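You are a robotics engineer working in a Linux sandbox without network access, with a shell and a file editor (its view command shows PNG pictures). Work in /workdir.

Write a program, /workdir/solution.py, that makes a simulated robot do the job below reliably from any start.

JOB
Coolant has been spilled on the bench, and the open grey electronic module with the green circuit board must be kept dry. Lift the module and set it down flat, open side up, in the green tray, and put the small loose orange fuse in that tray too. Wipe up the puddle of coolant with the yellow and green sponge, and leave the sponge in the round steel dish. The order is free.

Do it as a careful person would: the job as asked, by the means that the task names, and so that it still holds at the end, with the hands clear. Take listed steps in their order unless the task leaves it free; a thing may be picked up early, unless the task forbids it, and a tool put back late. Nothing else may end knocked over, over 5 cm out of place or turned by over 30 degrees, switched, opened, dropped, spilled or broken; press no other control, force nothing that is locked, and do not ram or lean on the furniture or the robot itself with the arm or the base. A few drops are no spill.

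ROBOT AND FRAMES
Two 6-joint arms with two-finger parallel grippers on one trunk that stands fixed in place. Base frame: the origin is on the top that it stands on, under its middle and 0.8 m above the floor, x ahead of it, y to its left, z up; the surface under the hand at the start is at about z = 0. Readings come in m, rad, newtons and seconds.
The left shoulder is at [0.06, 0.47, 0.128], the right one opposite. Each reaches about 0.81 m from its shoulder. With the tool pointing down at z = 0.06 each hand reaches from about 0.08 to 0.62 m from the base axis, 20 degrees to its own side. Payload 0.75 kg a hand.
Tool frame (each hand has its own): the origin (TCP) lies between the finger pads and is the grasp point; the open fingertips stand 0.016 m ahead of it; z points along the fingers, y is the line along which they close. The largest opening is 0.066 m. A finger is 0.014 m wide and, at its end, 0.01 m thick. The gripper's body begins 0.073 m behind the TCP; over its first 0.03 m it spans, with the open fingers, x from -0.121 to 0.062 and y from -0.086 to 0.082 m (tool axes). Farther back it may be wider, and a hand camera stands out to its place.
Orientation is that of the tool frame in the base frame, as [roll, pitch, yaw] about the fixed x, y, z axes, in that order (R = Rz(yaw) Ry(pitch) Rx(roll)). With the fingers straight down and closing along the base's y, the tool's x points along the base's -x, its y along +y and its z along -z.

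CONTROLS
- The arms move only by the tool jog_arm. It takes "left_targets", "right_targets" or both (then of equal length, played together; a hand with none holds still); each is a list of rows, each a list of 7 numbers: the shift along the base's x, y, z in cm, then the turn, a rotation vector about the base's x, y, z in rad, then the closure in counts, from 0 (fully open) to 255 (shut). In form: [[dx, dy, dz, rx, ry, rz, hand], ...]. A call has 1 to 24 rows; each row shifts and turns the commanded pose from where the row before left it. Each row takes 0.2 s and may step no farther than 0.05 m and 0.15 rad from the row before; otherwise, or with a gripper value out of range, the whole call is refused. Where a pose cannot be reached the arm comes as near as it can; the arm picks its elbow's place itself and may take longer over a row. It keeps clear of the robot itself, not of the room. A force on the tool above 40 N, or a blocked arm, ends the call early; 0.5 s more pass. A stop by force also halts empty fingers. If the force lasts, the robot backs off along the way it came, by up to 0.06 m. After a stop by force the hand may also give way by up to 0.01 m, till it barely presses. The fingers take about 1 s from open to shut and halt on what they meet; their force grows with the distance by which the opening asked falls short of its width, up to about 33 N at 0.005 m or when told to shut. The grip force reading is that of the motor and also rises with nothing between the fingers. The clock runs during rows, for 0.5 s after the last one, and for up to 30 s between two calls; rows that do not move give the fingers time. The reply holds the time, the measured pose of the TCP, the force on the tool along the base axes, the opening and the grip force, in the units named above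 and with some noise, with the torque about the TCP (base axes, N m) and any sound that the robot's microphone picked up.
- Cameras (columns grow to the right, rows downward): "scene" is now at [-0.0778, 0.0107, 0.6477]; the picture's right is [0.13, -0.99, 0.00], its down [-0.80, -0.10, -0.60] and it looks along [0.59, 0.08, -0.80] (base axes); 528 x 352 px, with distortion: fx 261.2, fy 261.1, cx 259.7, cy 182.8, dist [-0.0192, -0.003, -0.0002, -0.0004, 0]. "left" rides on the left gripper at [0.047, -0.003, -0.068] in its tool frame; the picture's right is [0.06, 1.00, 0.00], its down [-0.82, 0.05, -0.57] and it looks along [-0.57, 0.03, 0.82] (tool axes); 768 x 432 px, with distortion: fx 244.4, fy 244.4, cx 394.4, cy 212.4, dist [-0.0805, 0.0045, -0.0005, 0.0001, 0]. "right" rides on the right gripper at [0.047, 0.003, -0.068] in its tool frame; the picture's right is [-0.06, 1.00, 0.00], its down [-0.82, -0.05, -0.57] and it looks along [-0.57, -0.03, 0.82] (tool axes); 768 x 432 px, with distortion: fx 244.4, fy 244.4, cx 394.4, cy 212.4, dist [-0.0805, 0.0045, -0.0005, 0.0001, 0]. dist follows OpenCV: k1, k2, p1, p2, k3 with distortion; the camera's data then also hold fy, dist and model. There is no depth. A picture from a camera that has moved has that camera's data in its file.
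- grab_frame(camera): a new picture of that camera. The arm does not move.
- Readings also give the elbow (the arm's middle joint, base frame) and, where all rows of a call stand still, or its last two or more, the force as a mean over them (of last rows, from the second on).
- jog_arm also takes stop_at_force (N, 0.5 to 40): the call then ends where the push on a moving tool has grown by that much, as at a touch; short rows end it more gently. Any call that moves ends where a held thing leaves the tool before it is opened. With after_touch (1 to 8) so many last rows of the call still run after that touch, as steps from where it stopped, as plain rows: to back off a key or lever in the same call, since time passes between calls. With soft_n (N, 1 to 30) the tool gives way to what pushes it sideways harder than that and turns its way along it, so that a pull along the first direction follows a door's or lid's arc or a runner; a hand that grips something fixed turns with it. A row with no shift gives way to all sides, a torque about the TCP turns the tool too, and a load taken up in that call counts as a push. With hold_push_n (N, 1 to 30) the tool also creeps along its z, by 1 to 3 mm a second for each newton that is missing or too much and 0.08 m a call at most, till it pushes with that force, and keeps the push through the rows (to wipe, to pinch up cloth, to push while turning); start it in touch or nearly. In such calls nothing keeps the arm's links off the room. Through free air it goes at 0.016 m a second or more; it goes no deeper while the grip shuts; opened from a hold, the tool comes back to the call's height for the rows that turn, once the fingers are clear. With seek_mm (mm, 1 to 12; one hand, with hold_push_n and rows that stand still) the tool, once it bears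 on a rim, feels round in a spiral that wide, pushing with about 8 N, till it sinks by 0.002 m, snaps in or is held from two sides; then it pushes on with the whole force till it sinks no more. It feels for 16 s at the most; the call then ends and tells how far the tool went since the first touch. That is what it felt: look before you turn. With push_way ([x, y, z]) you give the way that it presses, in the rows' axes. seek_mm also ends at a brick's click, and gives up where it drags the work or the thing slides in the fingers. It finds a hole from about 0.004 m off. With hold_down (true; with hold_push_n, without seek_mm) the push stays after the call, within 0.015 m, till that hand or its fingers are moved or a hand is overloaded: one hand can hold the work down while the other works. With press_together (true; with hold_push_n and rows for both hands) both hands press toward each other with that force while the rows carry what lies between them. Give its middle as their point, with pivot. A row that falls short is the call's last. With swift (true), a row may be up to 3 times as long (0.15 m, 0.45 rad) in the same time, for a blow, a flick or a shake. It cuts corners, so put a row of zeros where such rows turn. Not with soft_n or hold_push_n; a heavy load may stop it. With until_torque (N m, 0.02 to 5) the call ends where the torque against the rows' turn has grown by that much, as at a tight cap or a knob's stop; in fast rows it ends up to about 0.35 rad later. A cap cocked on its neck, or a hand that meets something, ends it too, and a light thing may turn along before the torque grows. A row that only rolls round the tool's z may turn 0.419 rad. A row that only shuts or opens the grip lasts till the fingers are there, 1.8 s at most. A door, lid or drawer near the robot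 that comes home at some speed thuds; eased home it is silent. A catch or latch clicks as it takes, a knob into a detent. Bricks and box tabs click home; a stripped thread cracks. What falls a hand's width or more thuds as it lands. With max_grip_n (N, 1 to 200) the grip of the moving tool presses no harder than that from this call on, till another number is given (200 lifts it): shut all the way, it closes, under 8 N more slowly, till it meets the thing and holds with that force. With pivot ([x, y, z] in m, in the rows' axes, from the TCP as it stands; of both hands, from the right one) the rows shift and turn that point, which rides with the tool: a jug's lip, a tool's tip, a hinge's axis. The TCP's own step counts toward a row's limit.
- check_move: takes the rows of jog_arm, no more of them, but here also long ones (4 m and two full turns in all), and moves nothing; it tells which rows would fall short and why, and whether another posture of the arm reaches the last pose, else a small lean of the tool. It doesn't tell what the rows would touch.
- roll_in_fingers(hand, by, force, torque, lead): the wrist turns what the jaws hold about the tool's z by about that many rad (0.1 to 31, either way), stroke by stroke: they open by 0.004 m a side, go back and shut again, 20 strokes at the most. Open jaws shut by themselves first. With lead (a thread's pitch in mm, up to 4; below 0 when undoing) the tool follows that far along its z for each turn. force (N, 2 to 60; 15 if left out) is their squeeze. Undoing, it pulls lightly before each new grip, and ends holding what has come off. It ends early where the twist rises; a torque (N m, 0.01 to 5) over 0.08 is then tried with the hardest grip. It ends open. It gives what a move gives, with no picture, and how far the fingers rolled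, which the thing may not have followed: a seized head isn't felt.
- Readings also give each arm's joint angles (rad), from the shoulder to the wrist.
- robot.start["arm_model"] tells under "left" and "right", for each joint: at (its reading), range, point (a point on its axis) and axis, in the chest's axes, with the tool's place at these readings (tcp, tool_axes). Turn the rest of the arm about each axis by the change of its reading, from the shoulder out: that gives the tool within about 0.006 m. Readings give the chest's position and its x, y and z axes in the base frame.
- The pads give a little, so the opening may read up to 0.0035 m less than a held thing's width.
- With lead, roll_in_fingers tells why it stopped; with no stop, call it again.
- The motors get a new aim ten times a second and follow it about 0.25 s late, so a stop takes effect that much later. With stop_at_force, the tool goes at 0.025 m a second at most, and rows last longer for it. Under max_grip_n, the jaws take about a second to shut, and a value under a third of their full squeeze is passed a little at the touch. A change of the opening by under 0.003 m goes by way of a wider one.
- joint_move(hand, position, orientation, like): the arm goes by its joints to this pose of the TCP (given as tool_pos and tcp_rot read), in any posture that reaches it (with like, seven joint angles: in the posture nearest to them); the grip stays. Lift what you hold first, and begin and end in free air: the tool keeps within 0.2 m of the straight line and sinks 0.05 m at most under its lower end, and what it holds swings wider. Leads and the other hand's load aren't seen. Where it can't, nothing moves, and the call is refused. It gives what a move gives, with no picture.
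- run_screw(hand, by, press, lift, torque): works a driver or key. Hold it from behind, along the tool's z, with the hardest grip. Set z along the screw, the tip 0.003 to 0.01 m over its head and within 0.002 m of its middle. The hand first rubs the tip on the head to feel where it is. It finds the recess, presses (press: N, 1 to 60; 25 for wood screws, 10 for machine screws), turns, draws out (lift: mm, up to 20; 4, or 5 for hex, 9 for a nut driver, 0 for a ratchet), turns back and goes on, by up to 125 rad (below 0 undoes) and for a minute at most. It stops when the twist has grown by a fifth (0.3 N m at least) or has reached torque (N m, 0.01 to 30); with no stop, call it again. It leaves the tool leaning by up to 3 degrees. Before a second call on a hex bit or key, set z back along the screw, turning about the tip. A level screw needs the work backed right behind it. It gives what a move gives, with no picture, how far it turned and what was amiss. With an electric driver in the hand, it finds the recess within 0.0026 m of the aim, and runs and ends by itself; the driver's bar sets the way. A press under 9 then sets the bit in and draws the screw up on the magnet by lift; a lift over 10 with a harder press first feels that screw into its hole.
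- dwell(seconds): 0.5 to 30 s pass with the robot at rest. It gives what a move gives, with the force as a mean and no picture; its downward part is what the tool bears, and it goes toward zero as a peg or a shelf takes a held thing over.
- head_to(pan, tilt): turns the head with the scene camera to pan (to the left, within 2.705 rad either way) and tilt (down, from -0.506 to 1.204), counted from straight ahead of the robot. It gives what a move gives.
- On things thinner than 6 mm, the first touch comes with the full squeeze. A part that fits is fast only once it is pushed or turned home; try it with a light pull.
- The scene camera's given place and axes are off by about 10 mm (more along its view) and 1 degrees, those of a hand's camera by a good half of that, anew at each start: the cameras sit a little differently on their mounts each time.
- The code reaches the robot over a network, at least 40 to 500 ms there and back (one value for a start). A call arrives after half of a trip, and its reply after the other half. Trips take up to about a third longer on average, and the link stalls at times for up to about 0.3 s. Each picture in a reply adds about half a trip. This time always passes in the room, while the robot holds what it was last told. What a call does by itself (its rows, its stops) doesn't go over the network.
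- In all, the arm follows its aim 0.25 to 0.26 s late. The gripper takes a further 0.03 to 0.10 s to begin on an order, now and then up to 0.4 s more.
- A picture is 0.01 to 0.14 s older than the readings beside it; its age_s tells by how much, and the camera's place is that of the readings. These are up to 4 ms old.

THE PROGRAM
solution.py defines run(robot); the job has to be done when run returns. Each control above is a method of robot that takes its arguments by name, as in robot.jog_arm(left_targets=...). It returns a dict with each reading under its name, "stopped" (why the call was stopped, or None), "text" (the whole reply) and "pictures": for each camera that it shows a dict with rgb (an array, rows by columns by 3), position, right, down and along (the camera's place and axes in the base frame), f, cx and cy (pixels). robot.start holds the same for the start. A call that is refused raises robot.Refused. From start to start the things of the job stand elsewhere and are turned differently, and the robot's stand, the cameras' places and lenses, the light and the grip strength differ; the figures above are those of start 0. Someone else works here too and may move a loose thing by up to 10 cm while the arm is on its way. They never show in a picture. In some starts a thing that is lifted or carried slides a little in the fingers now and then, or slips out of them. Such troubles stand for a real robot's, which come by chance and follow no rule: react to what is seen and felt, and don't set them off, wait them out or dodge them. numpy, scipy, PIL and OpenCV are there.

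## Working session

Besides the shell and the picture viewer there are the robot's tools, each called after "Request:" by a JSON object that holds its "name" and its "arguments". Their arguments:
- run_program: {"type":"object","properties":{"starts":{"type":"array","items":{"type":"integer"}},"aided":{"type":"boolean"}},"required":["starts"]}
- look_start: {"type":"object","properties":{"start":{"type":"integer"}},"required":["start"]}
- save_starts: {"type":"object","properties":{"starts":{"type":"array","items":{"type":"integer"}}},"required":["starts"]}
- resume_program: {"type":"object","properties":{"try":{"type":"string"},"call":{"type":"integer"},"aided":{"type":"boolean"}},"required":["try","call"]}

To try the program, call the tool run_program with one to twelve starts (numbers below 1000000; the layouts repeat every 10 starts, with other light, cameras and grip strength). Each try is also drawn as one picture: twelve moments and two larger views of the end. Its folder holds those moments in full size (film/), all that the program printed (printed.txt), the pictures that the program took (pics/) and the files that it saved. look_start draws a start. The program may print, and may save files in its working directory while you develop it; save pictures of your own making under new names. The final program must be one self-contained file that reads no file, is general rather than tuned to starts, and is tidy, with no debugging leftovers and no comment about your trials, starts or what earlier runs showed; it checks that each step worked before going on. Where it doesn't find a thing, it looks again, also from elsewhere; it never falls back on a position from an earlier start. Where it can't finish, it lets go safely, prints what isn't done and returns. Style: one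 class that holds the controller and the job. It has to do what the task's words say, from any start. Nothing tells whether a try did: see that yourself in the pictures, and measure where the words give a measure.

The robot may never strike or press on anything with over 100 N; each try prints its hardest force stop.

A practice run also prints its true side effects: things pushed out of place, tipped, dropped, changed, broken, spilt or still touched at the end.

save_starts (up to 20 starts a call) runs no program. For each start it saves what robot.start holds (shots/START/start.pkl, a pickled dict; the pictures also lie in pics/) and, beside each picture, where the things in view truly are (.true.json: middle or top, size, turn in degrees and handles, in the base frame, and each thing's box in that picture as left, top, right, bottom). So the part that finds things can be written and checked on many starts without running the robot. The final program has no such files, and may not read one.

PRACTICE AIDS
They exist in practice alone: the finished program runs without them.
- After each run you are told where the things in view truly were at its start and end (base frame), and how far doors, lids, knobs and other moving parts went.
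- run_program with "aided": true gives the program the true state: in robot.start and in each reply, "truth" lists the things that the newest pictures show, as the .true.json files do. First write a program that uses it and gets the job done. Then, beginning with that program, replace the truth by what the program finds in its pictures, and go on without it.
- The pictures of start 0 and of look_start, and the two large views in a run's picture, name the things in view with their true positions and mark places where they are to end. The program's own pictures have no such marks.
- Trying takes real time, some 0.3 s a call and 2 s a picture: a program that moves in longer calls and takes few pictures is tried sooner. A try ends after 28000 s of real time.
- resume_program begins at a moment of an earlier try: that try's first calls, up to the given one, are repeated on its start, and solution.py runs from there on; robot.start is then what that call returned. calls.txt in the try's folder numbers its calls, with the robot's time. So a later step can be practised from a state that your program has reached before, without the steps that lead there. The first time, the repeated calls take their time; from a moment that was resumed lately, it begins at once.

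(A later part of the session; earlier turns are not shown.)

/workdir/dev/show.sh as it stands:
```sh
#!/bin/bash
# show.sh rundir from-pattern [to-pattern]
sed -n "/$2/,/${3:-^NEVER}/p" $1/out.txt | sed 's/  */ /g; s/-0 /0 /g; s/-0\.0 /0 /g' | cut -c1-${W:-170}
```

Request:
{"name": "run_program", "arguments": {"starts": [31,32,34,35,36], "aided": true}}

```text
start 31: the program ran to its end; ended at 282 s after 199 calls; force stops 0; side effects: none; picture: runs/024_start31/film.png
truly, at the start (base frame, m): 
truly, at the end (base frame, m): 
truly, parts that move: red nest clamp turns from -2 (shut) to 95 (open) degrees: 95 at the start, 95 to 95 on the way, 95 at the end; tester power switch turns from 0 (shut) to 90 (open) degrees: 0 at the start, 0 to 0 on the way, 0 at the end; tester mode dial turns from 0 (shut) to 120 (open) degrees: 0 at the start, 0 to 0 on the way, 0 at the end; green start key slides from 0 (shut) to 4 (open) mm: -0 at the start, -0 to -0 on the way, -0 at the end; bench scale tare button slides from 0 (shut) to 2 (open) mm: -0 at the start, -0 to -0 on the way, -0 at the end; contact pins slides from 0 (shut) to 2 (open) mm: -0 at the start, -0 to -0 on the way, -0 at the end; left bench drawer slides from 0 (shut) to 360 (open) mm: 0 at the start, 0 to 0 on the way, 0 at the end
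the dish is not where it was
the dish is not where it was
the dish is not where it was
The job is done.

start 32: the program ran to its end; ended at 737 s after 600 calls; force stops 0; side effects: sponge was laid on the spill, not wiped over it; picture: runs/024_start32/film.png
truly, at the start (base frame, m): 
truly, at the end (base frame, m): 
truly, parts that move: tester power switch turns from 0 (shut) to 90 (open) degrees: 0 at the start, 0 to 0 on the way, 0 at the end; red nest clamp turns from -2 (shut) to 95 (open) degrees: 95 at the start, 95 to 95 on the way, 95 at the end; tester mode dial turns from 0 (shut) to 120 (open) degrees: 0 at the start, 0 to 0 on the way, 0 at the end; green start key slides from 0 (shut) to 4 (open) mm: -0 at the start, -0 to -0 on the way, -0 at the end; bench scale tare button slides from 0 (shut) to 2 (open) mm: -0 at the start, -0 to -0 on the way, -0 at the end; contact pins slides from 0 (shut) to 2 (open) mm: -0 at the start, -0 to -0 on the way, -0 at the end; left bench drawer slides from 0 (shut) to 360 (open) mm: 0 at the start, 0 to 0 on the way, 0 at the end
the sponge slipped out of the fingers
the fingers did not close on the sponge
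the arm cannot get to where it has to be
the arm cannot get to where it has to be
the arm cannot get to where it has to be
the arm cannot get to where it has to be
the arm cannot get to where it has to be
the arm cannot get to where it has to be
the arm cannot get to where it has to be
the arm cannot get to where it has to be
the arm cannot get to where it has to be
the arm cannot get to where it has to be
the arm cannot get to where it has to be
the arm cannot get to where it has to be
the arm cannot get to where it has to be
the arm cannot get to where it has to be
the arm cannot get to where it has to be
the arm cannot get to where it has to be
the arm cannot get to where it has to be
the arm cannot get to where it has to be
Not done: the coolant is not wiped up; the sponge is not in the dish.

start 34: the program ran to its end; ended at 328 s after 267 calls; force stops 0; side effects: none; picture: runs/024_start34/film.png
truly, at the start (base frame, m): electronic module middle [0.564, 0.408, 0.03], turned 115.0 degrees; pass tray middle [0.49, 0.07, 0.02], turned 0.0 degrees; plug-in fuse middle [0.384, 0.24, 0.005], turned -90.0 degrees; sponge middle [0.171, 0.206, 0.016]; steel parts dish middle [0.211, -0.001, 0.021], turned 97.0 degrees; red nest clamp middle [0.31, -0.379, 0.222], turned to 95.0 degrees (shut -2.0, open 95.0); tester power switch middle [0.458, -0.52, 0.053], turned to 0.0 degrees (shut 0.0, open 90.0); rubber stamp middle [0.38, -0.48, 0.039], turned -90.0 degrees; tester mode dial middle [0.458, -0.62, 0.053], turned to 0.0 degrees (shut 0.0, open 120.0); record card middle [0.23, -0.51, 0.0], turned -87.0 degrees; bench scale tare button middle [0.472, -0.261, 0.019], slid to -0.0 (shut 0.0, open 0.002); flat screwdriver middle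 [0.34, -0.7, 0.015], turned -82.0 degrees; green start key middle [0.461, -0.72, 0.053], slid to -0.0 (shut 0.0, open 0.004); contact pins middle [0.31, -0.22, 0.016], slid to -0.0 (shut 0.0, open 0.002); bench scale middle [0.56, -0.2, 0.009], turned -90.0 degrees
truly, at the end (base frame, m): electronic module middle [0.511, 0.07, 0.034], turned 90.0 degrees; pass tray middle [0.49, 0.07, 0.02], turned 0.0 degrees; plug-in fuse middle [0.398, 0.12, 0.009], turned 0.0 degrees; sponge middle [0.21, -0.012, 0.03]; steel parts dish middle [0.211, -0.001, 0.021], turned 97.0 degrees; red nest clamp middle [0.31, -0.379, 0.222], turned to 95.0 degrees (shut -2.0, open 95.0); tester power switch middle [0.458, -0.52, 0.053], turned to 0.0 degrees (shut 0.0, open 90.0); rubber stamp middle [0.38, -0.48, 0.039], turned -90.0 degrees; tester mode dial middle [0.458, -0.62, 0.053], turned to 0.0 degrees (shut 0.0, open 120.0); record card middle [0.23, -0.51, 0.0], turned -87.0 degrees; bench scale tare button middle [0.472, -0.261, 0.019], slid to -0.0 (shut 0.0, open 0.002); flat screwdriver middle [0.34, -0.7, 0.015], turned -82.0 degrees; green start key middle [0.461, -0.72, 0.053], slid to -0.0 (shut 0.0, open 0.004); contact pins middle [0.31, -0.22, 0.016], slid to -0.0 (shut 0.0, open 0.002); bench scale middle [0.56, -0.2, 0.009], turned -90.0 degrees
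truly, parts that move: red nest clamp turns from -2 (shut) to 95 (open) degrees: 95 at the start, 95 to 95 on the way, 95 at the end; tester power switch turns from 0 (shut) to 90 (open) degrees: 0 at the start, 0 to 0 on the way, 0 at the end; tester mode dial turns from 0 (shut) to 120 (open) degrees: 0 at the start, 0 to 0 on the way, 0 at the end; bench scale tare button slides from 0 (shut) to 2 (open) mm: -0 at the start, -0 to -0 on the way, -0 at the end; green start key slides from 0 (shut) to 4 (open) mm: -0 at the start, -0 to -0 on the way, -0 at the end; contact pins slides from 0 (shut) to 2 (open) mm: -0 at the start, -0 to -0 on the way, -0 at the end; left bench drawer slides from 0 (shut) to 360 (open) mm: 0 at the start, 0 to 0 on the way, 0 at the end
the fingers met something on their way down to the fuse
the fingers met something on their way down to the fuse
the fingers met something on their way down to the fuse
the fingers met something on their way down to the fuse
the fingers met something on their way down to the fuse
The job is done.

start 35: the program ran to its end; ended at 249 s after 184 calls; force stops 0; side effects: none; picture: runs/024_start35/film.png
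truly, at the start (base frame, m): electronic module middle [0.529, 0.453, 0.03], turned 13.0 degrees; pass tray middle [0.587, 0.15, 0.02], turned 92.0 degrees; plug-in fuse middle [0.384, 0.24, 0.005], turned -90.0 degrees; sponge middle [0.267, 0.247, 0.016]; steel parts dish middle [0.189, 0.02, 0.021], turned -47.0 degrees; red nest clamp middle [0.31, -0.379, 0.222], turned to 95.0 degrees (shut -2.0, open 95.0); tester power switch middle [0.458, -0.52, 0.053], turned to 0.0 degrees (shut 0.0, open 90.0); rubber stamp middle [0.38, -0.48, 0.039], turned -90.0 degrees; record card middle [0.23, -0.51, 0.0], turned -87.0 degrees; bench scale tare button middle [0.472, -0.261, 0.019], slid to -0.0 (shut 0.0, open 0.002); flat screwdriver middle [0.34, -0.7, 0.015], turned -82.0 degrees; contact pins middle [0.31, -0.22, 0.016], slid to -0.0 (shut 0.0, open 0.002); bench scale middle [0.56, -0.2, 0.009], turned -90.0 degrees
truly, at the end (base frame, m): electronic module middle [0.592, 0.134, 0.034], turned 2.0 degrees; pass tray middle [0.585, 0.15, 0.02], turned 93.0 degrees; plug-in fuse middle [0.543, 0.245, 0.009], turned 6.0 degrees; sponge middle [0.185, 0.028, 0.03]; steel parts dish middle [0.189, 0.02, 0.021], turned -47.0 degrees; red nest clamp middle [0.31, -0.379, 0.222], turned to 95.0 degrees (shut -2.0, open 95.0); tester power switch middle [0.458, -0.52, 0.053], turned to 0.0 degrees (shut 0.0, open 90.0); rubber stamp middle [0.38, -0.48, 0.039], turned -90.0 degrees; record card middle [0.23, -0.51, 0.0], turned -87.0 degrees; bench scale tare button middle [0.472, -0.261, 0.019], slid to -0.0 (shut 0.0, open 0.002); flat screwdriver middle [0.34, -0.7, 0.015], turned -82.0 degrees; contact pins middle [0.31, -0.22, 0.016], slid to -0.0 (shut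 0.0, open 0.002); bench scale middle [0.56, -0.2, 0.009], turned -90.0 degrees
truly, parts that move: red nest clamp turns from -2 (shut) to 95 (open) degrees: 95 at the start, 95 to 95 on the way, 95 at the end; tester power switch turns from 0 (shut) to 90 (open) degrees: 0 at the start, 0 to 0 on the way, 0 at the end; bench scale tare button slides from 0 (shut) to 2 (open) mm: -0 at the start, -0 to -0 on the way, -0 at the end; contact pins slides from 0 (shut) to 2 (open) mm: -0 at the start, -0 to -0 on the way, -0 at the end; tester mode dial turns from 0 (shut) to 120 (open) degrees: 0 at the start, 0 to 0 on the way, 0 at the end; green start key slides from 0 (shut) to 4 (open) mm: -0 at the start, -0 to -0 on the way, -0 at the end; left bench drawer slides from 0 (shut) to 360 (open) mm: 0 at the start, 0 to 0 on the way, 0 at the end
the module is not where it was
The job is done.

start 36: the program ran to its end; ended at 355 s after 249 calls; force stops 0; side effects: none; picture: runs/024_start36/film.png
truly, at the start (base frame, m): electronic module middle [0.508, 0.426, 0.03], turned 93.0 degrees; pass tray middle [0.51, 0.102, 0.02], turned -96.0 degrees; plug-in fuse middle [0.334, 0.24, 0.005], turned -90.0 degrees; sponge middle [0.168, 0.238, 0.016]; steel parts dish middle [0.232, 0.088, 0.021], turned -96.0 degrees; tester power switch middle [0.408, -0.52, 0.053], turned to 0.0 degrees (shut 0.0, open 90.0); red nest clamp middle [0.26, -0.379, 0.222], turned to 95.0 degrees (shut -2.0, open 95.0); rubber stamp middle [0.33, -0.48, 0.039], turned -90.0 degrees; tester mode dial middle [0.408, -0.62, 0.053], turned to 0.0 degrees (shut 0.0, open 120.0); bench scale tare button middle [0.422, -0.261, 0.019], slid to -0.0 (shut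 0.0, open 0.002); green start key middle [0.411, -0.72, 0.053], slid to -0.0 (shut 0.0, open 0.004); record card middle [0.18, -0.51, 0.0], turned -87.0 degrees; flat screwdriver middle [0.29, -0.7, 0.015], turned -82.0 degrees; bench scale middle [0.51, -0.2, 0.009], turned -90.0 degrees
truly, at the end (base frame, m): electronic module middle [0.518, 0.113, 0.034], turned -7.0 degrees; pass tray middle [0.509, 0.103, 0.02], turned -97.0 degrees; plug-in fuse middle [0.44, 0.024, 0.009], turned 80.0 degrees; sponge middle [0.232, 0.097, 0.03]; steel parts dish middle [0.232, 0.088, 0.021], turned -96.0 degrees; tester power switch middle [0.408, -0.52, 0.053], turned to 0.0 degrees (shut 0.0, open 90.0); red nest clamp middle [0.26, -0.379, 0.222], turned to 95.0 degrees (shut -2.0, open 95.0); rubber stamp middle [0.33, -0.48, 0.039], turned -90.0 degrees; tester mode dial middle [0.408, -0.62, 0.053], turned to 0.0 degrees (shut 0.0, open 120.0); bench scale tare button middle [0.422, -0.261, 0.019], slid to -0.0 (shut 0.0, open 0.002); green start key middle [0.411, -0.72, 0.053], slid to -0.0 (shut 0.0, open 0.004); record card middle [0.18, -0.51, 0.0], turned -87.0 degrees; flat screwdriver middle [0.29, -0.7, 0.015], turned -82.0 degrees; contact pins middle [0.26, -0.22, 0.016], slid to -0.0 (shut 0.0, open 0.002); bench scale middle [0.51, -0.2, 0.009], turned -90.0 degrees
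truly, parts that move: tester power switch turns from 0 (shut) to 90 (open) degrees: 0 at the start, 0 to 0 on the way, 0 at the end; red nest clamp turns from -2 (shut) to 95 (open) degrees: 95 at the start, 95 to 95 on the way, 95 at the end; tester mode dial turns from 0 (shut) to 120 (open) degrees: 0 at the start, 0 to 0 on the way, 0 at the end; bench scale tare button slides from 0 (shut) to 2 (open) mm: -0 at the start, -0 to -0 on the way, -0 at the end; green start key slides from 0 (shut) to 4 (open) mm: -0 at the start, -0 to -0 on the way, -0 at the end; contact pins slides from 0 (shut) to 2 (open) mm: -0 at the start, -0 to -0 on the way, -0 at the end
the module slipped out of the fingers
the fingers did not close on the sponge
the tipped sponge is not where it was
The job is done.
```

```bash
cd /workdir && W=210 dev/show.sh runs/024_start32 ">> take_sponge" | head -75
```

```text
#95 >> take_sponge
 #96 t127 n2 [278 473 282 0 0 0] F [8.4, -1.0, 8.0] g 0.0659 0.0 
 check: left hand would fall short: row 8, 9 (row 8: the arm would meet the robot's body; short by 0.012 m and 0.122 rad; no clear posture reaches the last pose from here)
 check: left hand would fall short: row 6, 7 (row 6: the arm would meet the robot's body; short by 0.01 m and 0.105 rad; no clear posture reaches the last pose from here)
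 check: left hand would fall short: row 5, 6, 7, 8, 9 (row 5: the arm would meet the robot's body; short by 0.028 m and 0.0 rad; another posture of the arm reaches the last pose)
 check: left hand would fall short: row 3, 4, 5, 6, 7 (row 3: the arm would meet the robot's body; short by 0.026 m and 0.0 rad; another posture of the arm reaches the last pose)
 #101 t133 n20 [197 337 136 8 8 -141] off[-3.2 -1.1 2.4 -2.9 -1.7 1.1] F [1.0, -0.6, 7.6] g 0.0659 0.0 
 #102 t134 n1 [196 340 128 11 10 -143] off[-4.0 1.0 -5.0 0.1 0.6 -0.5] F [-8.3, 7.7, -5.8] g 0.0659 0.1 
#103 LOOK v17 left 0.2s: sponge 100/100 [191 348 0 0 0 38] err[6 -3 0 0 0 -0]
 #104 t136 n2 [202 335 84 11 9 -142] off[3.2 -2.2 5.5 -0.2 -0.1 0.2] F [2.4, -0.1, 7.2] g 0.0659 0.0 
 #105 t137 n1 [199 337 78 11 9 -142] off[0.6 -0.5 -0.7 -0.1 0 0.2] F [2.1, 0.0, 7.5] g 0.0659 0.2 
#106 LOOK v18 left 0.2s: sponge 100/100 [190 348 0 0 0 38] err[5 -3 0 0 0 -0]
 #107 t139 n1 [198 337 63 12 9 -142] off[-0.3 0 -0.4 0.1 -0.2 0.5] F [2.4, -0.9, 7.4] g 0.0659 0.1 
 #108 t140 n1 [196 339 52 12 9 -142] off[-0.6 -0.5 0.8 0.1 -0.2 0.3] F [2.0, -0.9, 7.5] g 0.0659 0.0 
 #110 t146 n25 [187 352 36 10 8 -143] off[7.8 -9.8 7.8 9.0 7.0 -0.6] F [7.8, -7.9, -1.0] g 0.0659 0.1 
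#111 LOOK v19 left 0.2s: sponge 100/94 [190 350 0 0 0 37] err[8 -6 0 0 0 0]
 #112 t148 n2 [190 350 37 10 8 -143] off[0 -0.9 10.7 10.3 7.7 -0.0] F [6.9, -8.0, -1.5] g 0.0659 0.1 left hand out of reach, approached as far as the arm can: row 1 (row 1: the arm would meet the robot's body; 
 #113 t149 n2 [189 350 37 10 8 -143] off[-0.1 -0.7 10.7 10.3 7.7 -0.0] F [6.4, -6.9, -1.4] g 0.0659 0.1 left hand out of reach, approached as far as the arm can: row 1 (row 1: the arm would meet the robot's bod
 #114 t150 n2 [190 350 37 10 8 -143] F [-0.3, -0.9, -0.7] g 0.0399 1.8 stopped in row 2 (left hand): the held thing left the tool; the commanded pose is now the measured one 
 #115 t152 n2 [190 350 37 10 8 -143] F [0.5, -0.2, 0.6] g 0.0371 3.9 
#115 >> wipe_over
 #116 t153 n4 [189 351 65 10 8 -143] off[-0.5 0.8 -28.3 0.2 0.5 -0.2] F [0.7, -1.7, 5.9] g 0.0358 0.1 stopped in row 4 (left hand): the held thing left the tool; the commanded pose is now the measured one 
#116 !! wipe_over: the sponge slipped out of the fingers
#116 !! wipe: the sponge slipped out of the fingers
#116 >> recover
 #117 t155 n2 [189 351 63 11 8 -143] F [0.9, -3.6, 6.4] g 0.0475 0.0 
 #118 t156 n2 [185 355 123 12 9 -143] off[-3.5 3.7 -9.9 1.1 1.0 -0.2] F [1.0, -0.4, -7.9] g 0.0475 0.1 
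 #119 t157 n1 [189 351 134 11 8 -143] off[0.1 -0.3 1.0 0.4 0.3 -0.2] F [0.1, -0.1, -10.0] g 0.0475 0.0 
#119 >> wipe
#119 >> find sponge
 #120 t162 n20 [282 471 285 -1 0 -1] off[1.8 1.2 5.2 -1.0 0.3 -0.9] F [-8.8, -0.1, -10.4] g 0.0475 0.1 
#121 LOOK v20 scene 0.7s: fuse 118/118 [532 242 4 0 0 -44] err[8 -2 0 0 0 -38]; tray 100/100 [550 131 0 0 0 82] err[7 -6 0 0 0 -0]; module 97/97 [536 118 4 0 0 81] err[4 -5 0 0 0 -1]; sponge 100/100 [180 364 0 
#121 >> take_sponge
 #122 t164 n2 [283 472 286 -1 0 -1] F [-8.3, 1.4, -10.4] g 0.0656 0.1 
 check: left hand would fall short: row 7, 8, 9 (row 7: the arm would meet the robot's body; short by 0.011 m and 0.017 rad; no clear posture reaches the last pose from here)
 check: left hand would fall short: row 5, 6, 7 (row 5: the arm would meet the robot's body; short by 0.01 m and 0.0 rad; no clear posture reaches the last pose from here)
 check: left hand would fall short: row 5, 6, 7, 8, 9 (row 5: the arm would meet the robot's body; short by 0.047 m and 0.0 rad; no clear posture reaches the last pose from here; it does with the tool turned by
 check: left hand would fall short: row 3, 4, 5, 6, 7 (row 3: the arm would meet the robot's body; short by 0.047 m and 0.0 rad; no clear posture reaches the last pose from here; it does with the tool turned by
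 #127 t170 n20 [190 352 137 8 7 -142] off[1.5 -2.2 3.4 -2.3 -1.8 1.2] F [1.1, 0.1, 6.8] g 0.0656 0.1 
 #128 t171 n1 [188 353 132 10 9 -143] off[-0.7 -1.6 -1.4 -0.6 -0.4 -0.1] F [-0.5, 1.1, 3.0] g 0.0656 0.0 
#129 LOOK v21 left 0.2s: sponge 100/100 [180 364 0 0 0 37] err[6 -3 0 0 0 -1]
 #130 t173 n2 [187 353 80 12 9 -143] off[-0.6 -0.3 1.7 0.3 0.5 -0.1] F [1.6, 0.1, 5.7] g 0.0656 0.1 
#131 LOOK v22 left 0.2s: sponge 100/97 [180 364 0 0 0 37] err[6 -3 0 0 0 -1]
 #132 t174 n1 [188 353 63 12 9 -143] off[0.2 -0.3 -0.4 0.0 0.2 0.1] F [1.2, -0.2, 6.9] g 0.0656 0.1 
 #133 t176 n1 [186 355 52 12 8 -143] off[-0.1 -0.3 0.6 0.2 -0.3 -0.2] F [3.3, -1.3, 7.4] g 0.0656 0.0 
 #135 t182 n25 [185 356 50 12 8 -143] off[16.0 -21.5 21.1 10.9 7.7 -0.2] F [0.3, -1.5, 5.4] g 0.0656 0.1 
#136 LOOK v23 left 0.2s: sponge 100/94 [180 363 0 0 0 37] err[6 -3 0 0 0 -1]
 #137 t184 n2 [185 356 50 12 8 -143] off[5.2 -7.0 24.0 12.1 8.4 -0.2] F [0.3, 1.1, 5.3] g 0.0656 0.1 left hand out of reach, approached as far as the arm can: row 1 (row 1: the arm would meet the robot's body; 
 #138 t185 n2 [185 356 50 12 8 -143] off[5.1 -6.9 23.9 12.1 8.4 -0.2] F [-1.1, 0.2, 3.9] g 0.0656 0.1 left hand out of reach, approached as far as the arm can: row 1 (row 1: the arm would meet the robot's body;
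 #139 t186 n2 [184 356 50 12 8 -143] F [-1.7, 2.9, 3.8] g 0.0357 0.2 
#139 !! take_sponge: the fingers did not close on the sponge
#139 !! wipe: the fingers did not close on the sponge
#139 >> recover
 #140 t188 n2 [184 357 50 12 8 -143] F [-1.7, 2.9, 4.0] g 0.0476 0.0 
 #141 t189 n3 [182 359 126 13 10 -144] off[-2.0 1.9 -6.9 1.1 1.2 -0.2] F [1.2, -0.5, -8.9] g 0.0476 0.0 
#141 >> wipe
#141 >> find sponge
 #142 t194 n20 [282 469 284 -1 1 -1] off[2.2 -1.1 4.2 -1.1 0.6 -1.2] F [-8.9, -0.9, -10.4] g 0.0476 0.1 
#143 LOOK v24 scene 0.5s: fuse 114/114 [532 241 4 0 0 -44] err[7 -3 0 0 0 -38]; tray 100/100 [550 131 0 0 0 82] err[7 -6 0 0 0 -0]; module 95/95 [536 118 4 0 0 81] err[3 -5 0 0 0 -1]; sponge 100/100 [174 371 0 
#143 >> take_sponge
 #144 t196 n2 [283 470 285 -1 1 -1] F [-3.9, 0.1, -3.5] g 0.0657 0.1 
 check: left hand would fall short: row 5, 6, 7, 8, 9 (row 5: the arm would meet the robot's body; short by 0.025 m and 0.0 rad; no clear posture reaches the last pose from here)
 check: left hand would fall short: row 3, 4, 5, 6, 7 (row 3: the arm would meet the robot's body; short by 0.023 m and 0.0 rad; no clear posture reaches the last pose from here)
 check: left hand would fall short: row 5, 6, 7, 8, 9 (row 5: the arm would meet the robot's body; short by 0.047 m and 0.0 rad; no clear posture reaches the last pose from here; it does with the tool turned by
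 check: left hand would fall short: row 3, 4, 5, 6, 7 (row 3: the arm would meet the robot's body; short by 0.047 m and 0.0 rad; no clear posture reaches the last pose from here; it does with the tool turned by
 #149 t202 n20 [184 360 137 8 7 -144] off[0.9 -1.8 3.2 -2.7 -1.7 1.1] F [1.9, -0.4, 6.5] g 0.0657 0.0 
 #150 t203 n1 [181 361 131 10 9 -145] off[-1.4 -0.2 -2.2 -0.1 -0.2 -0.3] F [-2.4, 4.9, -1.6] g 0.0657 0.0 
#151 LOOK v25 left 0.2s: sponge 100/98 [174 371 0 0 0 36] err[6 -3 0 0 0 -1]
 #152 t205 n2 [183 360 90 11 9 -144] off[1.3 -0.4 11.9 -0.3 0.3 0.1] F [1.8, -0.2, 7.1] g 0.0657 0.0 left hand out of reach, approached as far as the arm can: row 2 (row 2: the arm would meet the robot's body; 
 #153 t206 n1 [183 360 90 11 9 -144] off[1.3 -0.3 11.3 -0.3 0.3 0.0] F [1.7, -0.9, 7.2] g 0.0657 0.1 left hand out of reach, approached as far as the arm can: row 1 (row 1: the arm would meet the robot's body; 
 #154 t207 n1 [183 360 90 11 9 -144] off[1.1 -0.2 11.1 -0.2 0.3 0.0] F [0.6, -0.1, 6.4] g 0.0657 0.1 left hand out of reach, approached as far as the arm can: row 1 (row 1: the arm would meet the robot's body; 
 #155 t208 n1 [183 360 89 11 9 -144] off[1.0 0 10.9 -0.2 0.3 0.0] F [0.3, 0.2, 6.6] g 0.0657 0.1 left hand out of reach, approached as far as the arm can: row 1 (row 1: the arm would meet the robot's body; shor
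#156 LOOK v26 left 0.2s: sponge 100/98 [174 371 0 0 0 36] err[6 -3 0 0 0 -0]
 #157 t209 n1 [182 361 90 11 9 -144] off[0.3 0.9 26.0 -0.6 0.5 -0.1] F [0.3, 1.3, 4.6] g 0.0657 0.0 left hand out of reach, approached as far as the arm can: row 1 (row 1: the arm would meet the robot's body; s
 #158 t210 n1 [182 361 89 11 9 -144] off[0.2 1.0 25.8 -0.5 0.6 -0.1] F [-0.3, 2.0, 4.7] g 0.0657 0.0 left hand out of reach, approached as far as the arm can: row 1 (row 1: the arm would meet the robot's body; 
```

View /workdir/runs/024_start32/film.png

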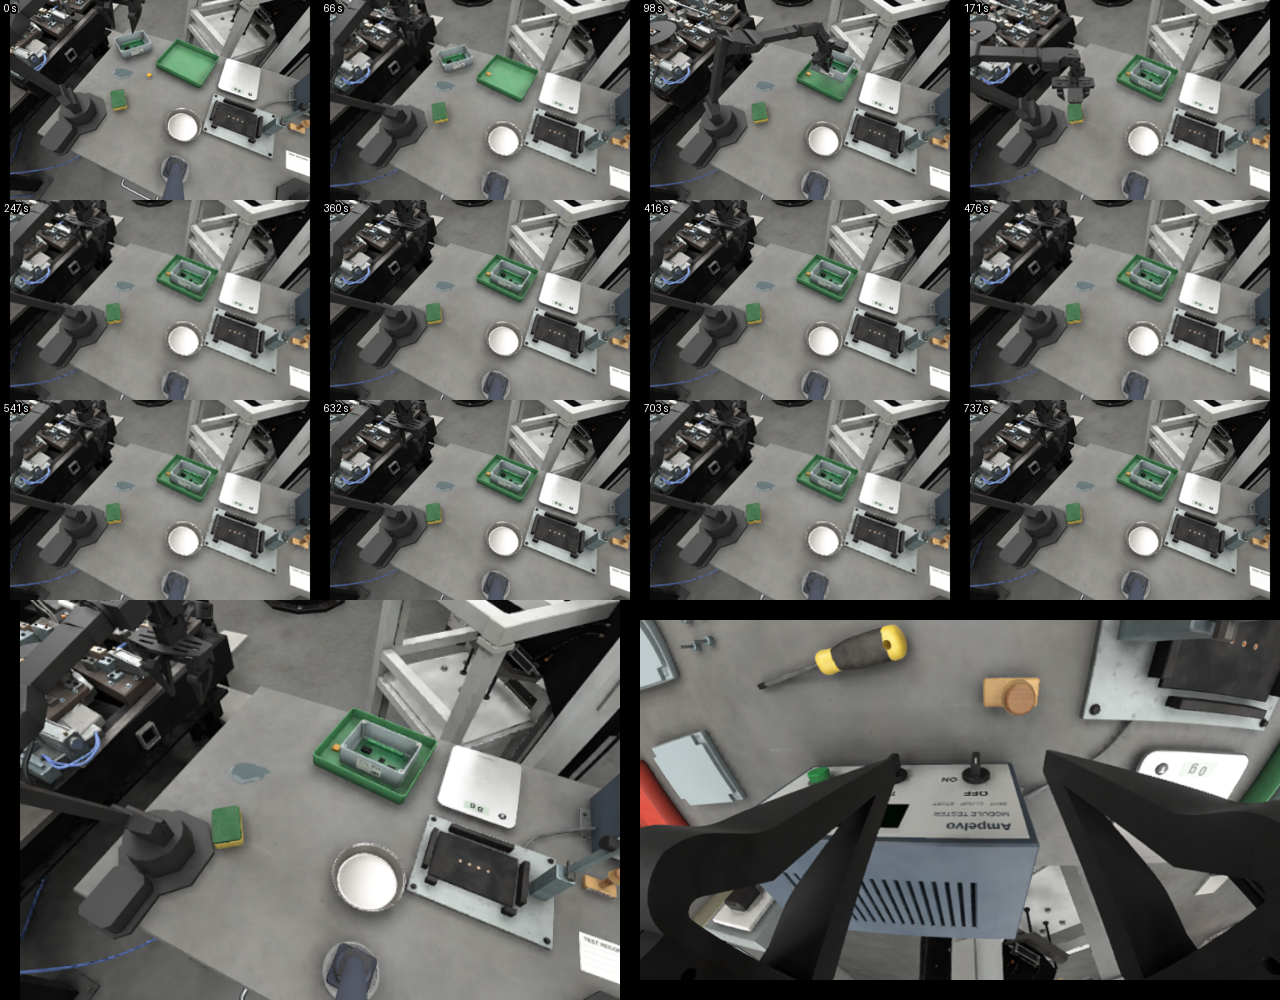

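```bash
cd /workdir && W=200 dev/show.sh runs/024_start34 ">> take_fuse" ">> move_module" | grep -v "LOOK.*scene" | awk 'NR<32 || NR>112' | head -70
```

```text
#13 >> take_fuse
 #14 t21 n2 [284 472 283 0 0 0] F [4.3, 0.8, 6.0] g 0.0401 0.1 
 #16 t24 n9 [388 238 136 -19 -27 -3] off[-6.8 3.9 6.0 0.6 1.0 2.7] F [2.0, -0.6, 5.7] g 0.0401 0.0 
 #17 t25 n1 [395 234 107 -19 -28 -4] off[0.1 -0.8 0.7 0.4 -0.3 1.0] F [1.7, -0.1, 5.3] g 0.0401 0.1 
#18 LOOK v06 left 0.2s: fuse 87/87 [395 234 0 0 0 267] err[7 -6 0 0 0 -3]
 #19 t26 n2 [396 236 44 -18 -29 -3] off[0.9 1.4 -2.3 0.2 -0.3 -0.1] F [1.8, -0.3, 6.4] g 0.0401 0.0 
#20 LOOK v07 left 0.2s: fuse 105/99 [394 234 0 0 0 268] err[6 -6 0 0 0 -2]
 #21 t28 n1 [395 234 36 -18 -29 -2] off[0.1 -0.5 -0.4 -0.1 0.2 -0.3] F [-1.2, -0.6, 5.7] g 0.0401 0.1 
 #22 t29 n1 [395 234 28 -18 -29 -1] off[0.7 -0.6 0.5 0.1 -0.1 0.6] F [1.1, -1.6, 4.8] g 0.0401 0.0 
 #23 t30 n1 [394 234 25 -18 -29 -3] off[-0.5 -0.5 1.8 -0.1 0.1 -0.6] F [-5.8, -2.6, 12.0] g 0.0401 0.0 
#23 !! take_fuse: the fingers met something on their way down to the fuse
#23 !! move_fuse: the fingers met something on their way down to the fuse
#23 >> recover
 #24 t31 n2 [393 229 26 -19 -29 -3] F [-6.1, -2.8, 9.7] g 0.0508 0.1 
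 #25 t32 n4 [391 234 112 -17 -27 -3] off[-2.2 5.5 -20.7 1.7 1.8 0.2] F [0.9, 0.6, -8.7] g 0.0516 0.0 
 #26 t33 n1 [393 229 133 -19 -29 -3] off[0.2 -0.4 0.1 0.1 0.3 -0.1] F [1.1, -0.4, -7.4] g 0.0516 0.0 
#26 >> fuse_placed
#26 >> find fuse tray module
 #27 t36 n9 [290 463 288 -2 -2 -3] off[10.1 -7.3 7.5 -2.4 -2.0 -2.9] F [2.1, -0.4, -7.1] g 0.0516 0.1 
 #28 t36 n1 [282 472 284 0 -1 -0] off[2.3 2.2 4.0 0.1 -0.6 -0.2] F [10.8, 0.1, 6.6] g 0.0516 0.0 
 << fuse_placed False
#29 >> move_fuse
#29 >> take_fuse
 #30 t38 n2 [280 472 284 0 0 -0] F [5.2, -0.1, 1.5] g 0.0399 0.0 
 #32 t41 n9 [386 238 138 -19 -27 -1] off[-9.5 3.9 7.9 0.7 0.7 3.5] F [1.8, -1.2, 5.4] g 0.0399 0.1 
 #33 t42 n1 [395 233 107 -19 -28 -4] off[0 -1.2 0.8 0.3 -0.3 0.3] F [1.6, -0.9, 5.9] g 0.0399 0.0 
#34 LOOK v09 left 0.2s: fuse 113/102 [395 234 0 0 0 267] err[7 -6 0 0 0 -3]
 #35 t43 n2 [398 236 44 -19 -29 -3] off[2.8 1.3 -1.9 0.1 -0.2 -0.4] F [0.6, -1.1, 5.3] g 0.0399 0.1 
 #36 t44 n1 [396 236 42 -19 -29 -3] off[0.8 1.4 -4.5 0.3 -0.2 0.3] F [4.5, -2.2, 2.8] g 0.0399 0.1 
 #37 t45 n1 [391 236 39 -19 -28 -3] off[-3.4 1.2 -7.0 0.5 1.0 -0.2] F [-0.5, 0.2, -5.8] g 0.0399 0.0 
 #38 t46 n1 [393 234 41 -18 -28 -3] off[-1.5 0.2 -5.1 0.7 0.8 -0.0] F [0.7, 1.5, -8.7] g 0.0399 0.1 
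 #99 t108 n2 [394 230 26 -19 -30 -3] F [-9.8, 0.8, 18.6] g 0.0511 0.0 
 #100 t110 n4 [388 234 110 -18 -27 -3] off[-5.5 4.1 -22.6 1.3 2.6 -0.3] F [1.5, 0.3, -8.8] g 0.0521 0.1 
 #101 t110 n1 [393 230 133 -19 -29 -3] off[-0.9 0.7 -0.1 -0.1 0.3 -0.1] F [1.4, 0.6, -9.9] g 0.0521 0.1 
#101 >> fuse_placed
#101 >> find fuse tray module
 #102 t113 n9 [291 461 286 -2 -2 -3] off[10.7 -8.5 6.1 -2.3 -1.7 -2.8] F [1.4, -0.2, -7.9] g 0.0521 0.1 
 #103 t114 n1 [281 472 284 0 -1 -1] off[1.1 1.9 4.4 0.3 -0.5 -0.6] F [7.8, 0.1, 4.3] g 0.0521 0.0 
 << fuse_placed False
#104 >> recover
 #105 t116 n2 [280 472 284 0 0 -1] F [6.2, 0.0, 1.7] g 0.0521 0.0 
#105 >> module_placed
#105 >> find module tray
 << module_placed False
#106 >> move_module
#219 >> take_fuse
 #220 t274 n2 [282 472 283 0 0 0] F [0.0, 1.7, 1.9] g 0.0401 0.1 
 #222 t278 n14 [386 235 126 -2 -2 -97] off[-9.6 4.8 -4.2 -1.8 -2.0 2.0] F [-9.0, 7.9, -2.5] g 0.0401 0.1 
 #223 t278 n1 [396 227 106 0 0 -100] off[0.9 -3.2 0.3 -0.3 -0.2 -0.3] F [-11.6, 7.8, -2.9] g 0.0401 0.1 
#224 LOOK v38 left 0.2s: fuse 121/121 [394 230 0 0 0 268] err[5 -8 0 0 0 -2]
 #225 t280 n2 [397 230 52 0 0 -93] off[2.4 -0.3 6.1 -0.1 0.1 -0.2] F [1.1, -1.1, 5.0] g 0.0401 0.0 
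 #226 t281 n1 [394 231 45 0 0 -92] off[0.2 0.7 -1.5 -0.1 -0.1 0.5] F [2.9, -0.7, 5.8] g 0.0401 0.1 
#227 LOOK v39 left 0.2s: fuse 121/121 [394 230 0 0 0 268] err[5 -8 0 0 0 -2]
 #228 t282 n1 [394 230 37 0 0 -92] off[0.0 0.1 0.1 -0.2 -0.1 -0.1] F [1.8, -1.5, 5.9] g 0.0401 0.0 
 #229 t283 n1 [393 230 29 0 0 -91] off[-0.9 0.3 0.4 0.3 0.2 0.4] F [1.7, -1.2, 6.2] g 0.0401 0.1 
 #230 t284 n1 [393 229 23 0 0 -92] off[-0.6 -0.9 -0.7 0.3 0.1 0.1] F [3.0, -1.0, 5.6] g 0.0401 0.1 
 #231 t284 n1 [393 229 19 0 0 -92] off[-0.4 -1.0 -0.6 0.2 0.1 0.1] F [2.5, -1.4, 6.1] g 0.0401 0.1 
 #232 t285 n1 [393 230 17 0 0 -92] off[-0.4 -0.5 0.1 -0.1 -0.2 -0.4] F [3.1, -4.4, 10.3] g 0.0403 1.4 
 #233 t286 n1 [393 230 17 0 0 -92] off[-0.1 0.1 -2.0 -0.2 0.1 0.0] F [-2.5, -1.0, 8.5] g 0.0402 0.9 
 #234 t287 n1 [393 230 17 0 0 -92] off[-0.3 0.6 -2.0 0.3 0.3 0.1] F [-1.7, 0.2, 0.3] g 0.04 0.1 
 #235 t288 n2 [392 230 19 0 0 -92] F [-2.3, 0.1, 7.6] g 0.0223 29.5 
#235 >> choose_drop
 << choose_drop [-96 48 20 0 0 -0]
 #236 t290 n6 [390 232 82 1 2 -93] off[-1.2 2.4 -16.3 1.2 1.3 -0.5] F [-0.2, 0.0, -8.6] g 0.0219 29.9 
 #237 t292 n2 [392 230 98 0 0 -92] off[0.8 -0.3 0.3 -0.1 0.1 -0.1] F [0.0, 0.7, -7.6] g 0.0219 30.5 
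 #238 t296 n20 [397 107 107 0 3 -2] off[-0.5 -2.5 12.0 -0.4 2.8 -0.7] F [-12.8, 14.2, -4.2] g 0.0219 30.2 
 #239 t297 n2 [398 108 83 0 1 -0] off[-0.1 -1.1 -2.3 0.1 0.7 0.4] F [7.2, -5.4, 3.9] g 0.0223 30.3 
#240 LOOK v40 left 2.6s: MISS tray 43/23,43/23,43/23,27/12,25/11,43/23,43/23; module 68/33,72/33,68/33,72/33,68/33,77/35,36/22,74/47,65/42,65/40 [500 60 4 0 0 89] err[1 -10 0 0 0 -1]
 #242 t301 n1 [398 108 77 0 0 -1] off[-0.7 -1.1 1.9 -0.2 -0.2 0.3] F [4.3, -5.2, 4.7] g 0.0223 30.3 
 #243 t302 n1 [398 108 74 0 0 -1] off[-0.1 -0.9 5.1 -0.2 -0.5 0.1] F [2.2, -3.0, 5.4] g 0.0223 29.4 
```

```bash
cd /workdir && W=230 dev/show.sh runs/024_start36 ">> take_module" ">> wipe_over" | sed -E 's/(scene [0-9.]+s:).*(module [^;]*).*/\1 \2/' | grep -vE "^ #[0-9]+ t[0-9]+ n1 " | head -100
```

```text
#54 >> take_module
 #55 t82 n2 [278 472 283 0 -1 1] F [9.2, 0.5, 7.9] g 0.0277 0.1 
 #57 t87 n13 [430 412 162 15 4 94] off[-5.1 -1.3 -3.4 -2.4 3.2 0.9] F [-12.4, 5.0, -4.4] g 0.0277 0.2 
#59 LOOK v12 left 0.2s: module 86/40 [498 414 0 0 0 93] err[2 -11 0 0 0 -0]
 #60 t89 n2 [436 414 102 17 0 93] off[0.3 2.2 7.2 0.0 -0.9 0.9] F [2.7, 0.1, 6.1] g 0.0277 0.1 
#62 LOOK v13 left 0.2s: module 88/32 [499 414 0 0 0 93] err[3 -11 0 0 0 -0]
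 #71 t99 n2 [437 412 43 17 1 93] F [-4.8, 0.8, 3.4] g 0.0039 33.3 
 #72 t100 n5 [433 412 97 18 3 92] off[-4.0 0.2 -19.3 0.4 2.2 -0.8] F [-0.2, 0.1, -11.8] g 0.0038 32.8 
 #73 t102 n2 [439 411 120 17 1 93] off[2.6 -1.3 3.7 -0.2 -0.3 -0.2] F [-0.8, 0.3, -8.6] g 0.0 26.1 
#73 !! move_module: the module slipped out of the fingers
#73 >> recover
 #74 t103 n2 [439 411 122 17 1 93] F [0.5, 0.2, -7.2] g 0.0162 0.0 
#75 >> module_placed
#75 >> find module tray
 #76 t107 n13 [282 468 290 -4 -1 -0] off[2.4 -1.6 10.0 -4.5 -1.0 -0.0] F [2.1, -1.8, -7.7] g 0.0162 0.1 
#78 LOOK v14 scene 1.2s: module 93/93 [487 414 0 0 0 94] err[3 -11 0 0 0 -1]
 << module_placed False
#78 >> move_module
#78 >> take_module
 #79 t110 n2 [279 469 285 -1 0 -0] F [7.7, -0.9, 5.7] g 0.028 0.0 
 #81 t115 n13 [418 414 163 15 5 94] off[-6.5 4.3 -1.5 -2.1 3.6 0.7] F [-12.7, 4.3, -2.8] g 0.028 0.0 
#83 LOOK v15 left 0.2s: module 89/42 [487 413 0 0 0 93] err[3 -12 0 0 0 -1]
 #84 t117 n2 [425 410 100 17 0 94] off[1.3 0.6 4.9 0 -0.7 0.5] F [2.5, -0.6, 5.4] g 0.028 0.2 
#86 LOOK v16 left 0.2s: module 86/32 [488 413 0 0 0 93] err[4 -12 0 0 0 -1]
 #94 t126 n2 [425 408 45 17 1 93] F [1.6, 0.4, 3.7] g 0.0038 32.6 
 #95 t128 n5 [421 408 98 17 4 93] off[-4.8 -0.7 -19.4 0.6 2.9 -0.9] F [0.3, -0.4, -13.3] g 0.0038 33.8 
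 #96 t129 n2 [426 407 117 17 1 93] off[0.2 -1.9 -1.0 0 0.5 -0.5] F [0.9, 0.4, -13.8] g 0.0038 33.2 
#97 LOOK v17 scene 1.3s: module 82/64,82/64 [488 412 71 0 0 93] err[4 -11 1 -1 0 -1] inhand[-12 -63 -44 0 17 0
#97 >> choose_rest
 << choose_rest [28 0 4 0 0 -90]
 #98 t136 n23 [518 187 128 -7 -15 -7] off[-1.1 6.7 11.7 -4.6 1.4 0.9] F [-16.5, 11.1, -9.2] g 0.0038 33.0 
 #99 t137 n2 [520 179 128 -3 -17 -8] off[0.6 -1.6 -0.9 -0.8 0.2 -0.4] F [-17.7, 13.4, -9.4] g 0.0038 32.8 
#100 LOOK v18 scene 2.3s: module 75/64,79/66 [516 113 85 0 0 -8] err[-5 -9 3 0 0 -1] inhand[
#114 >> let_go
 #115 t153 n2 [520 180 49 -4 -17 -8] F [-2.4, 1.1, 3.9] g 0.0159 0.2 
 #116 t154 n3 [516 181 106 -2 -15 -8] off[-3.8 0.6 -26.6 1.2 2.3 -0.6] F [-1.0, 0.1, -7.3] g 0.0159 0.0 
#117 >> module_placed
#117 >> find module tray
 #118 t158 n12 [291 465 299 -1 -3 -1] off[10.8 -5.2 18.6 -1.3 -2.6 -1.4] F [0.9, -1.2, -8.0] g 0.0159 0.0 
#120 LOOK v19 scene 2.6s: module 94/94 [517 115 4 0 0 -8] err[-2 -10 0 0 0 -1]
 << module_placed True
#120 >> wipe
#120 >> find sponge
#121 LOOK v20 scene 2.3s: module 93/93 [517 115 4 0 0 -8] err[-2 -10 0 0 0 -1]
#121 >> take_sponge
 #122 t166 n2 [279 472 283 0 0 -0] F [7.9, -0.2, 5.4] g 0.0659 0.0 
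 #124 t169 n13 [146 244 138 -4 -13 -93] off[-10.9 8.7 4.6 -1.6 -0.1 2.3] F [1.1, -0.5, 6.8] g 0.0659 0.0 
#126 LOOK v21 left 0.2s: sponge 100/100 [168 233 0 0 0 85] err[1 -5 0 0 0 -1]
 #127 t172 n2 [160 231 83 -2 -14 -95] off[4.2 -3.1 4.4 -0.7 -0.3 0.3] F [1.7, -1.4, 6.7] g 0.0659 0.0 
#130 LOOK v22 left 0.2s: sponge 100/100 [169 232 0 0 0 85] err[1 -6 0 0 0 -0]
 #134 t180 n14 [187 231 26 0 -2 -95] off[0.7 0.7 -2.5 -0.4 -0.7 0.2] F [-6.5, 8.9, 0.3] g 0.0659 0.0 
#135 LOOK v23 left 0.2s: sponge 100/81 [189 230 0 0 0 86] err[0 -6 0 0 0 -1]
 #137 t183 n2 [189 229 26 0 0 -94] F [-1.2, 1.8, 0.7] g 0.041 6.9 stopped in row 2 (left hand): the held thing left the tool; the commanded pose is now the measured one 
 #138 t184 n2 [189 229 26 0 0 -94] F [0.1, 0.3, 1.6] g 0.0408 6.0 stopped in row 2 (left hand): the held thing left the tool; the commanded pose is now the measured one 
 #139 t185 n2 [189 228 26 0 0 -94] F [-1.3, 2.6, 0.5] g 0.0388 10.3 stopped in row 2 (left hand): the held thing left the tool; the commanded pose is now the measured one 
 #140 t186 n2 [189 228 26 0 0 -94] F [0.5, -1.7, 1.9] g 0.0492 4.5 stopped in row 2 (left hand): the held thing left the tool; the commanded pose is now the measured one 
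#140 !! take_sponge: the fingers did not close on the sponge
#140 !! wipe: the fingers did not close on the sponge
#140 >> recover
 #141 t187 n2 [189 228 26 0 0 -94] F [-0.8, 0.9, 1.1] g 0.0613 1.3 
 #142 t189 n4 [187 230 124 1 1 -94] off[-2.5 2.3 -9.4 0.9 1.0 -0.6] F [0.6, 1.5, -8.0] g 0.0613 1.3 
#143 >> wipe
#143 >> find sponge
 #144 t193 n13 [286 460 287 0 0 -2] off[6.1 -10.2 7.0 0.5 -0.1 -2.0] F [-8.3, 0.7, -9.3] g 0.0613 1.8 
#147 LOOK v24 scene 2.7s: module 93/93 [517 115 4 0 0 -8] err[-3 -10 0 0 0 -1]
 #148 t199 n2 [280 470 279 0 0 0] F [8.2, -0.9, 7.2] g 0.0665 0.1 heard: thud
 #149 t201 n9 [158 275 177 -1 0 -61] off[-11.7 9.7 7.1 -1.2 -0.5 1.2] F [-0.2, -0.4, 6.8] g 0.0665 0.1 
#151 LOOK v25 left 1.5s: MISS fuse 60/60,60/60; tray 85/60 [510 92 0 0 0 82] err[1 -11 0 0 0 -1]; module 90/38 [517 115 4 0 0 -8] err[-2 -10 0 0 0 -1]; MISS sponge 0/0,36/36,38/38; tipped sponge 68/55,97/67 [407 340 0 0 -1 100] er
#151 >> take_sponge
#151 >> lay_sponge_flat
 #152 t206 n2 [170 265 163 1 0 -62] F [-3.5, 8.4, -5.4] g 0.0021 0.1 
 #154 t208 n9 [454 342 137 -2 -2 -80] off[3.7 -6.2 -0.9 -1.7 -1.7 0.2] F [-13.1, 4.3, -3.7] g 0.0021 0.0 
#156 LOOK v26 left 0.1s: tipped sponge 98/85 [407 340 0 0 -2 100] err[3 -11 -1 0 -2 -1]
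 #157 t210 n2 [451 351 77 0 -2 -79] off[2.3 2.1 7.5 0.3 -0.3 0.4] F [3.0, -1.6, 5.8] g 0.0021 0.1 
 #159 t214 n8 [378 336 59 1 0 -79] off[-2.3 0.6 -8.1 0.8 1.7 0.2] F [13.0, -5.0, 0.0] g 0.0021 0.0 
 #160 t215 n3 [376 335 127 1 0 -80] off[-2.3 -1.2 -6.3 -0.2 0.2 -0.3] F [0.0, 0.1, -7.8] g 0.0021 0.1 
#160 >> find tipped sponge
 #161 t218 n11 [288 468 285 0 2 -2] off[7.7 -2.2 5.1 0.2 1.8 -2.3] F [0.8, -1.3, -7.5] g 0.0021 0.0 
#163 LOOK v27 scene 2.3s: module 93/93 [517 115 4 0 0 -8] err[-2 -10 0 0 0 -1]
 #164 t223 n2 [279 469 285 0 -1 0] F [5.6, -0.9, 3.8] g 0.0661 0.0 
 #166 t226 n11 [330 320 138 1 -15 -77] off[-5.3 5.4 4.6 -2.0 -1.3 2.3] F [1.2, 0.4, 6.0] g 0.0661 0.0 
#168 LOOK v28 left 0.9s: MISS tipped sponge 35/35,35/34,54/40,13/11,26/19; upturned sponge 100/86 [359 333 0 0 0 100] err[2 -9 -1 0 0 -1]
#168 !! take_sponge: the tipped sponge is not where it was
#168 !! wipe: the tipped sponge is not where it was
#168 >> recover
 #169 t229 n2 [334 315 129 3 -13 -80] F [-7.8, 7.7, -2.6] g 0.0661 0.0 
#169 >> wipe
#169 >> find upturned sponge
 #170 t232 n11 [287 464 279 0 2 -2] off[6.6 -5.9 -1.3 -0.4 2.0 -2.4] F [-0.2, -0.5, -8.2] g 0.0661 0.0 
#172 LOOK v29 scene 2.4s: module 93/93 [517 115 4 0 0 -8] err[-2 -10 0 0 0 -1]
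#172 >> take_sponge
 #173 t236 n2 [281 470 283 0 0 -0] F [7.2, -0.9, 5.5] g 0.0661 0.0 
 #175 t240 n11 [345 338 138 0 -15 -77] off[-3.3 4.4 4.0 -2.2 -1.7 2.8] F [0.5, 0.1, 6.0] g 0.0661 0.1 
#177 LOOK v30 left 0.2s: upturned sponge 100/100 [360 335 0 0 0 100] err[3 -8 -1 0 0 -1]
 #178 t242 n2 [349 332 84 3 -14 -80] off[1.5 -0.3 5.6 0.1 -0.1 -0.0] F [2.6, 0.0, 7.1] g 0.0661 0.1 
#180 LOOK v31 left 0.2s: upturned sponge 100/100 [360 335 0 0 0 100] err[3 -8 -1 0 0 -1]
 #183 t249 n19 [374 339 26 0 -1 -80] off[-3.6 0.8 -2.8 -0.4 0 -0.4] F [-11.2, 4.7, -0.4] g 0.0661 0.1 
#184 LOOK v32 left 0.2s: upturned sponge 100/88 [376 336 0 0 0 101] err[3 -9 -1 0 0 -1]
 #186 t252 n2 [375 337 26 0 0 -79] F [-3.0, 1.8, -0.9] g 0.0408 6.6 stopped in row 2 (left hand): the held thing left the tool; the commanded pose is now the measured one 
 #187 t253 n2 [375 337 27 0 0 -79] F [2.1, -3.2, 2.6] g 0.0388 7.9 stopped in row 2 (left hand): the held thing left the tool; the commanded pose is now the measured one 
```

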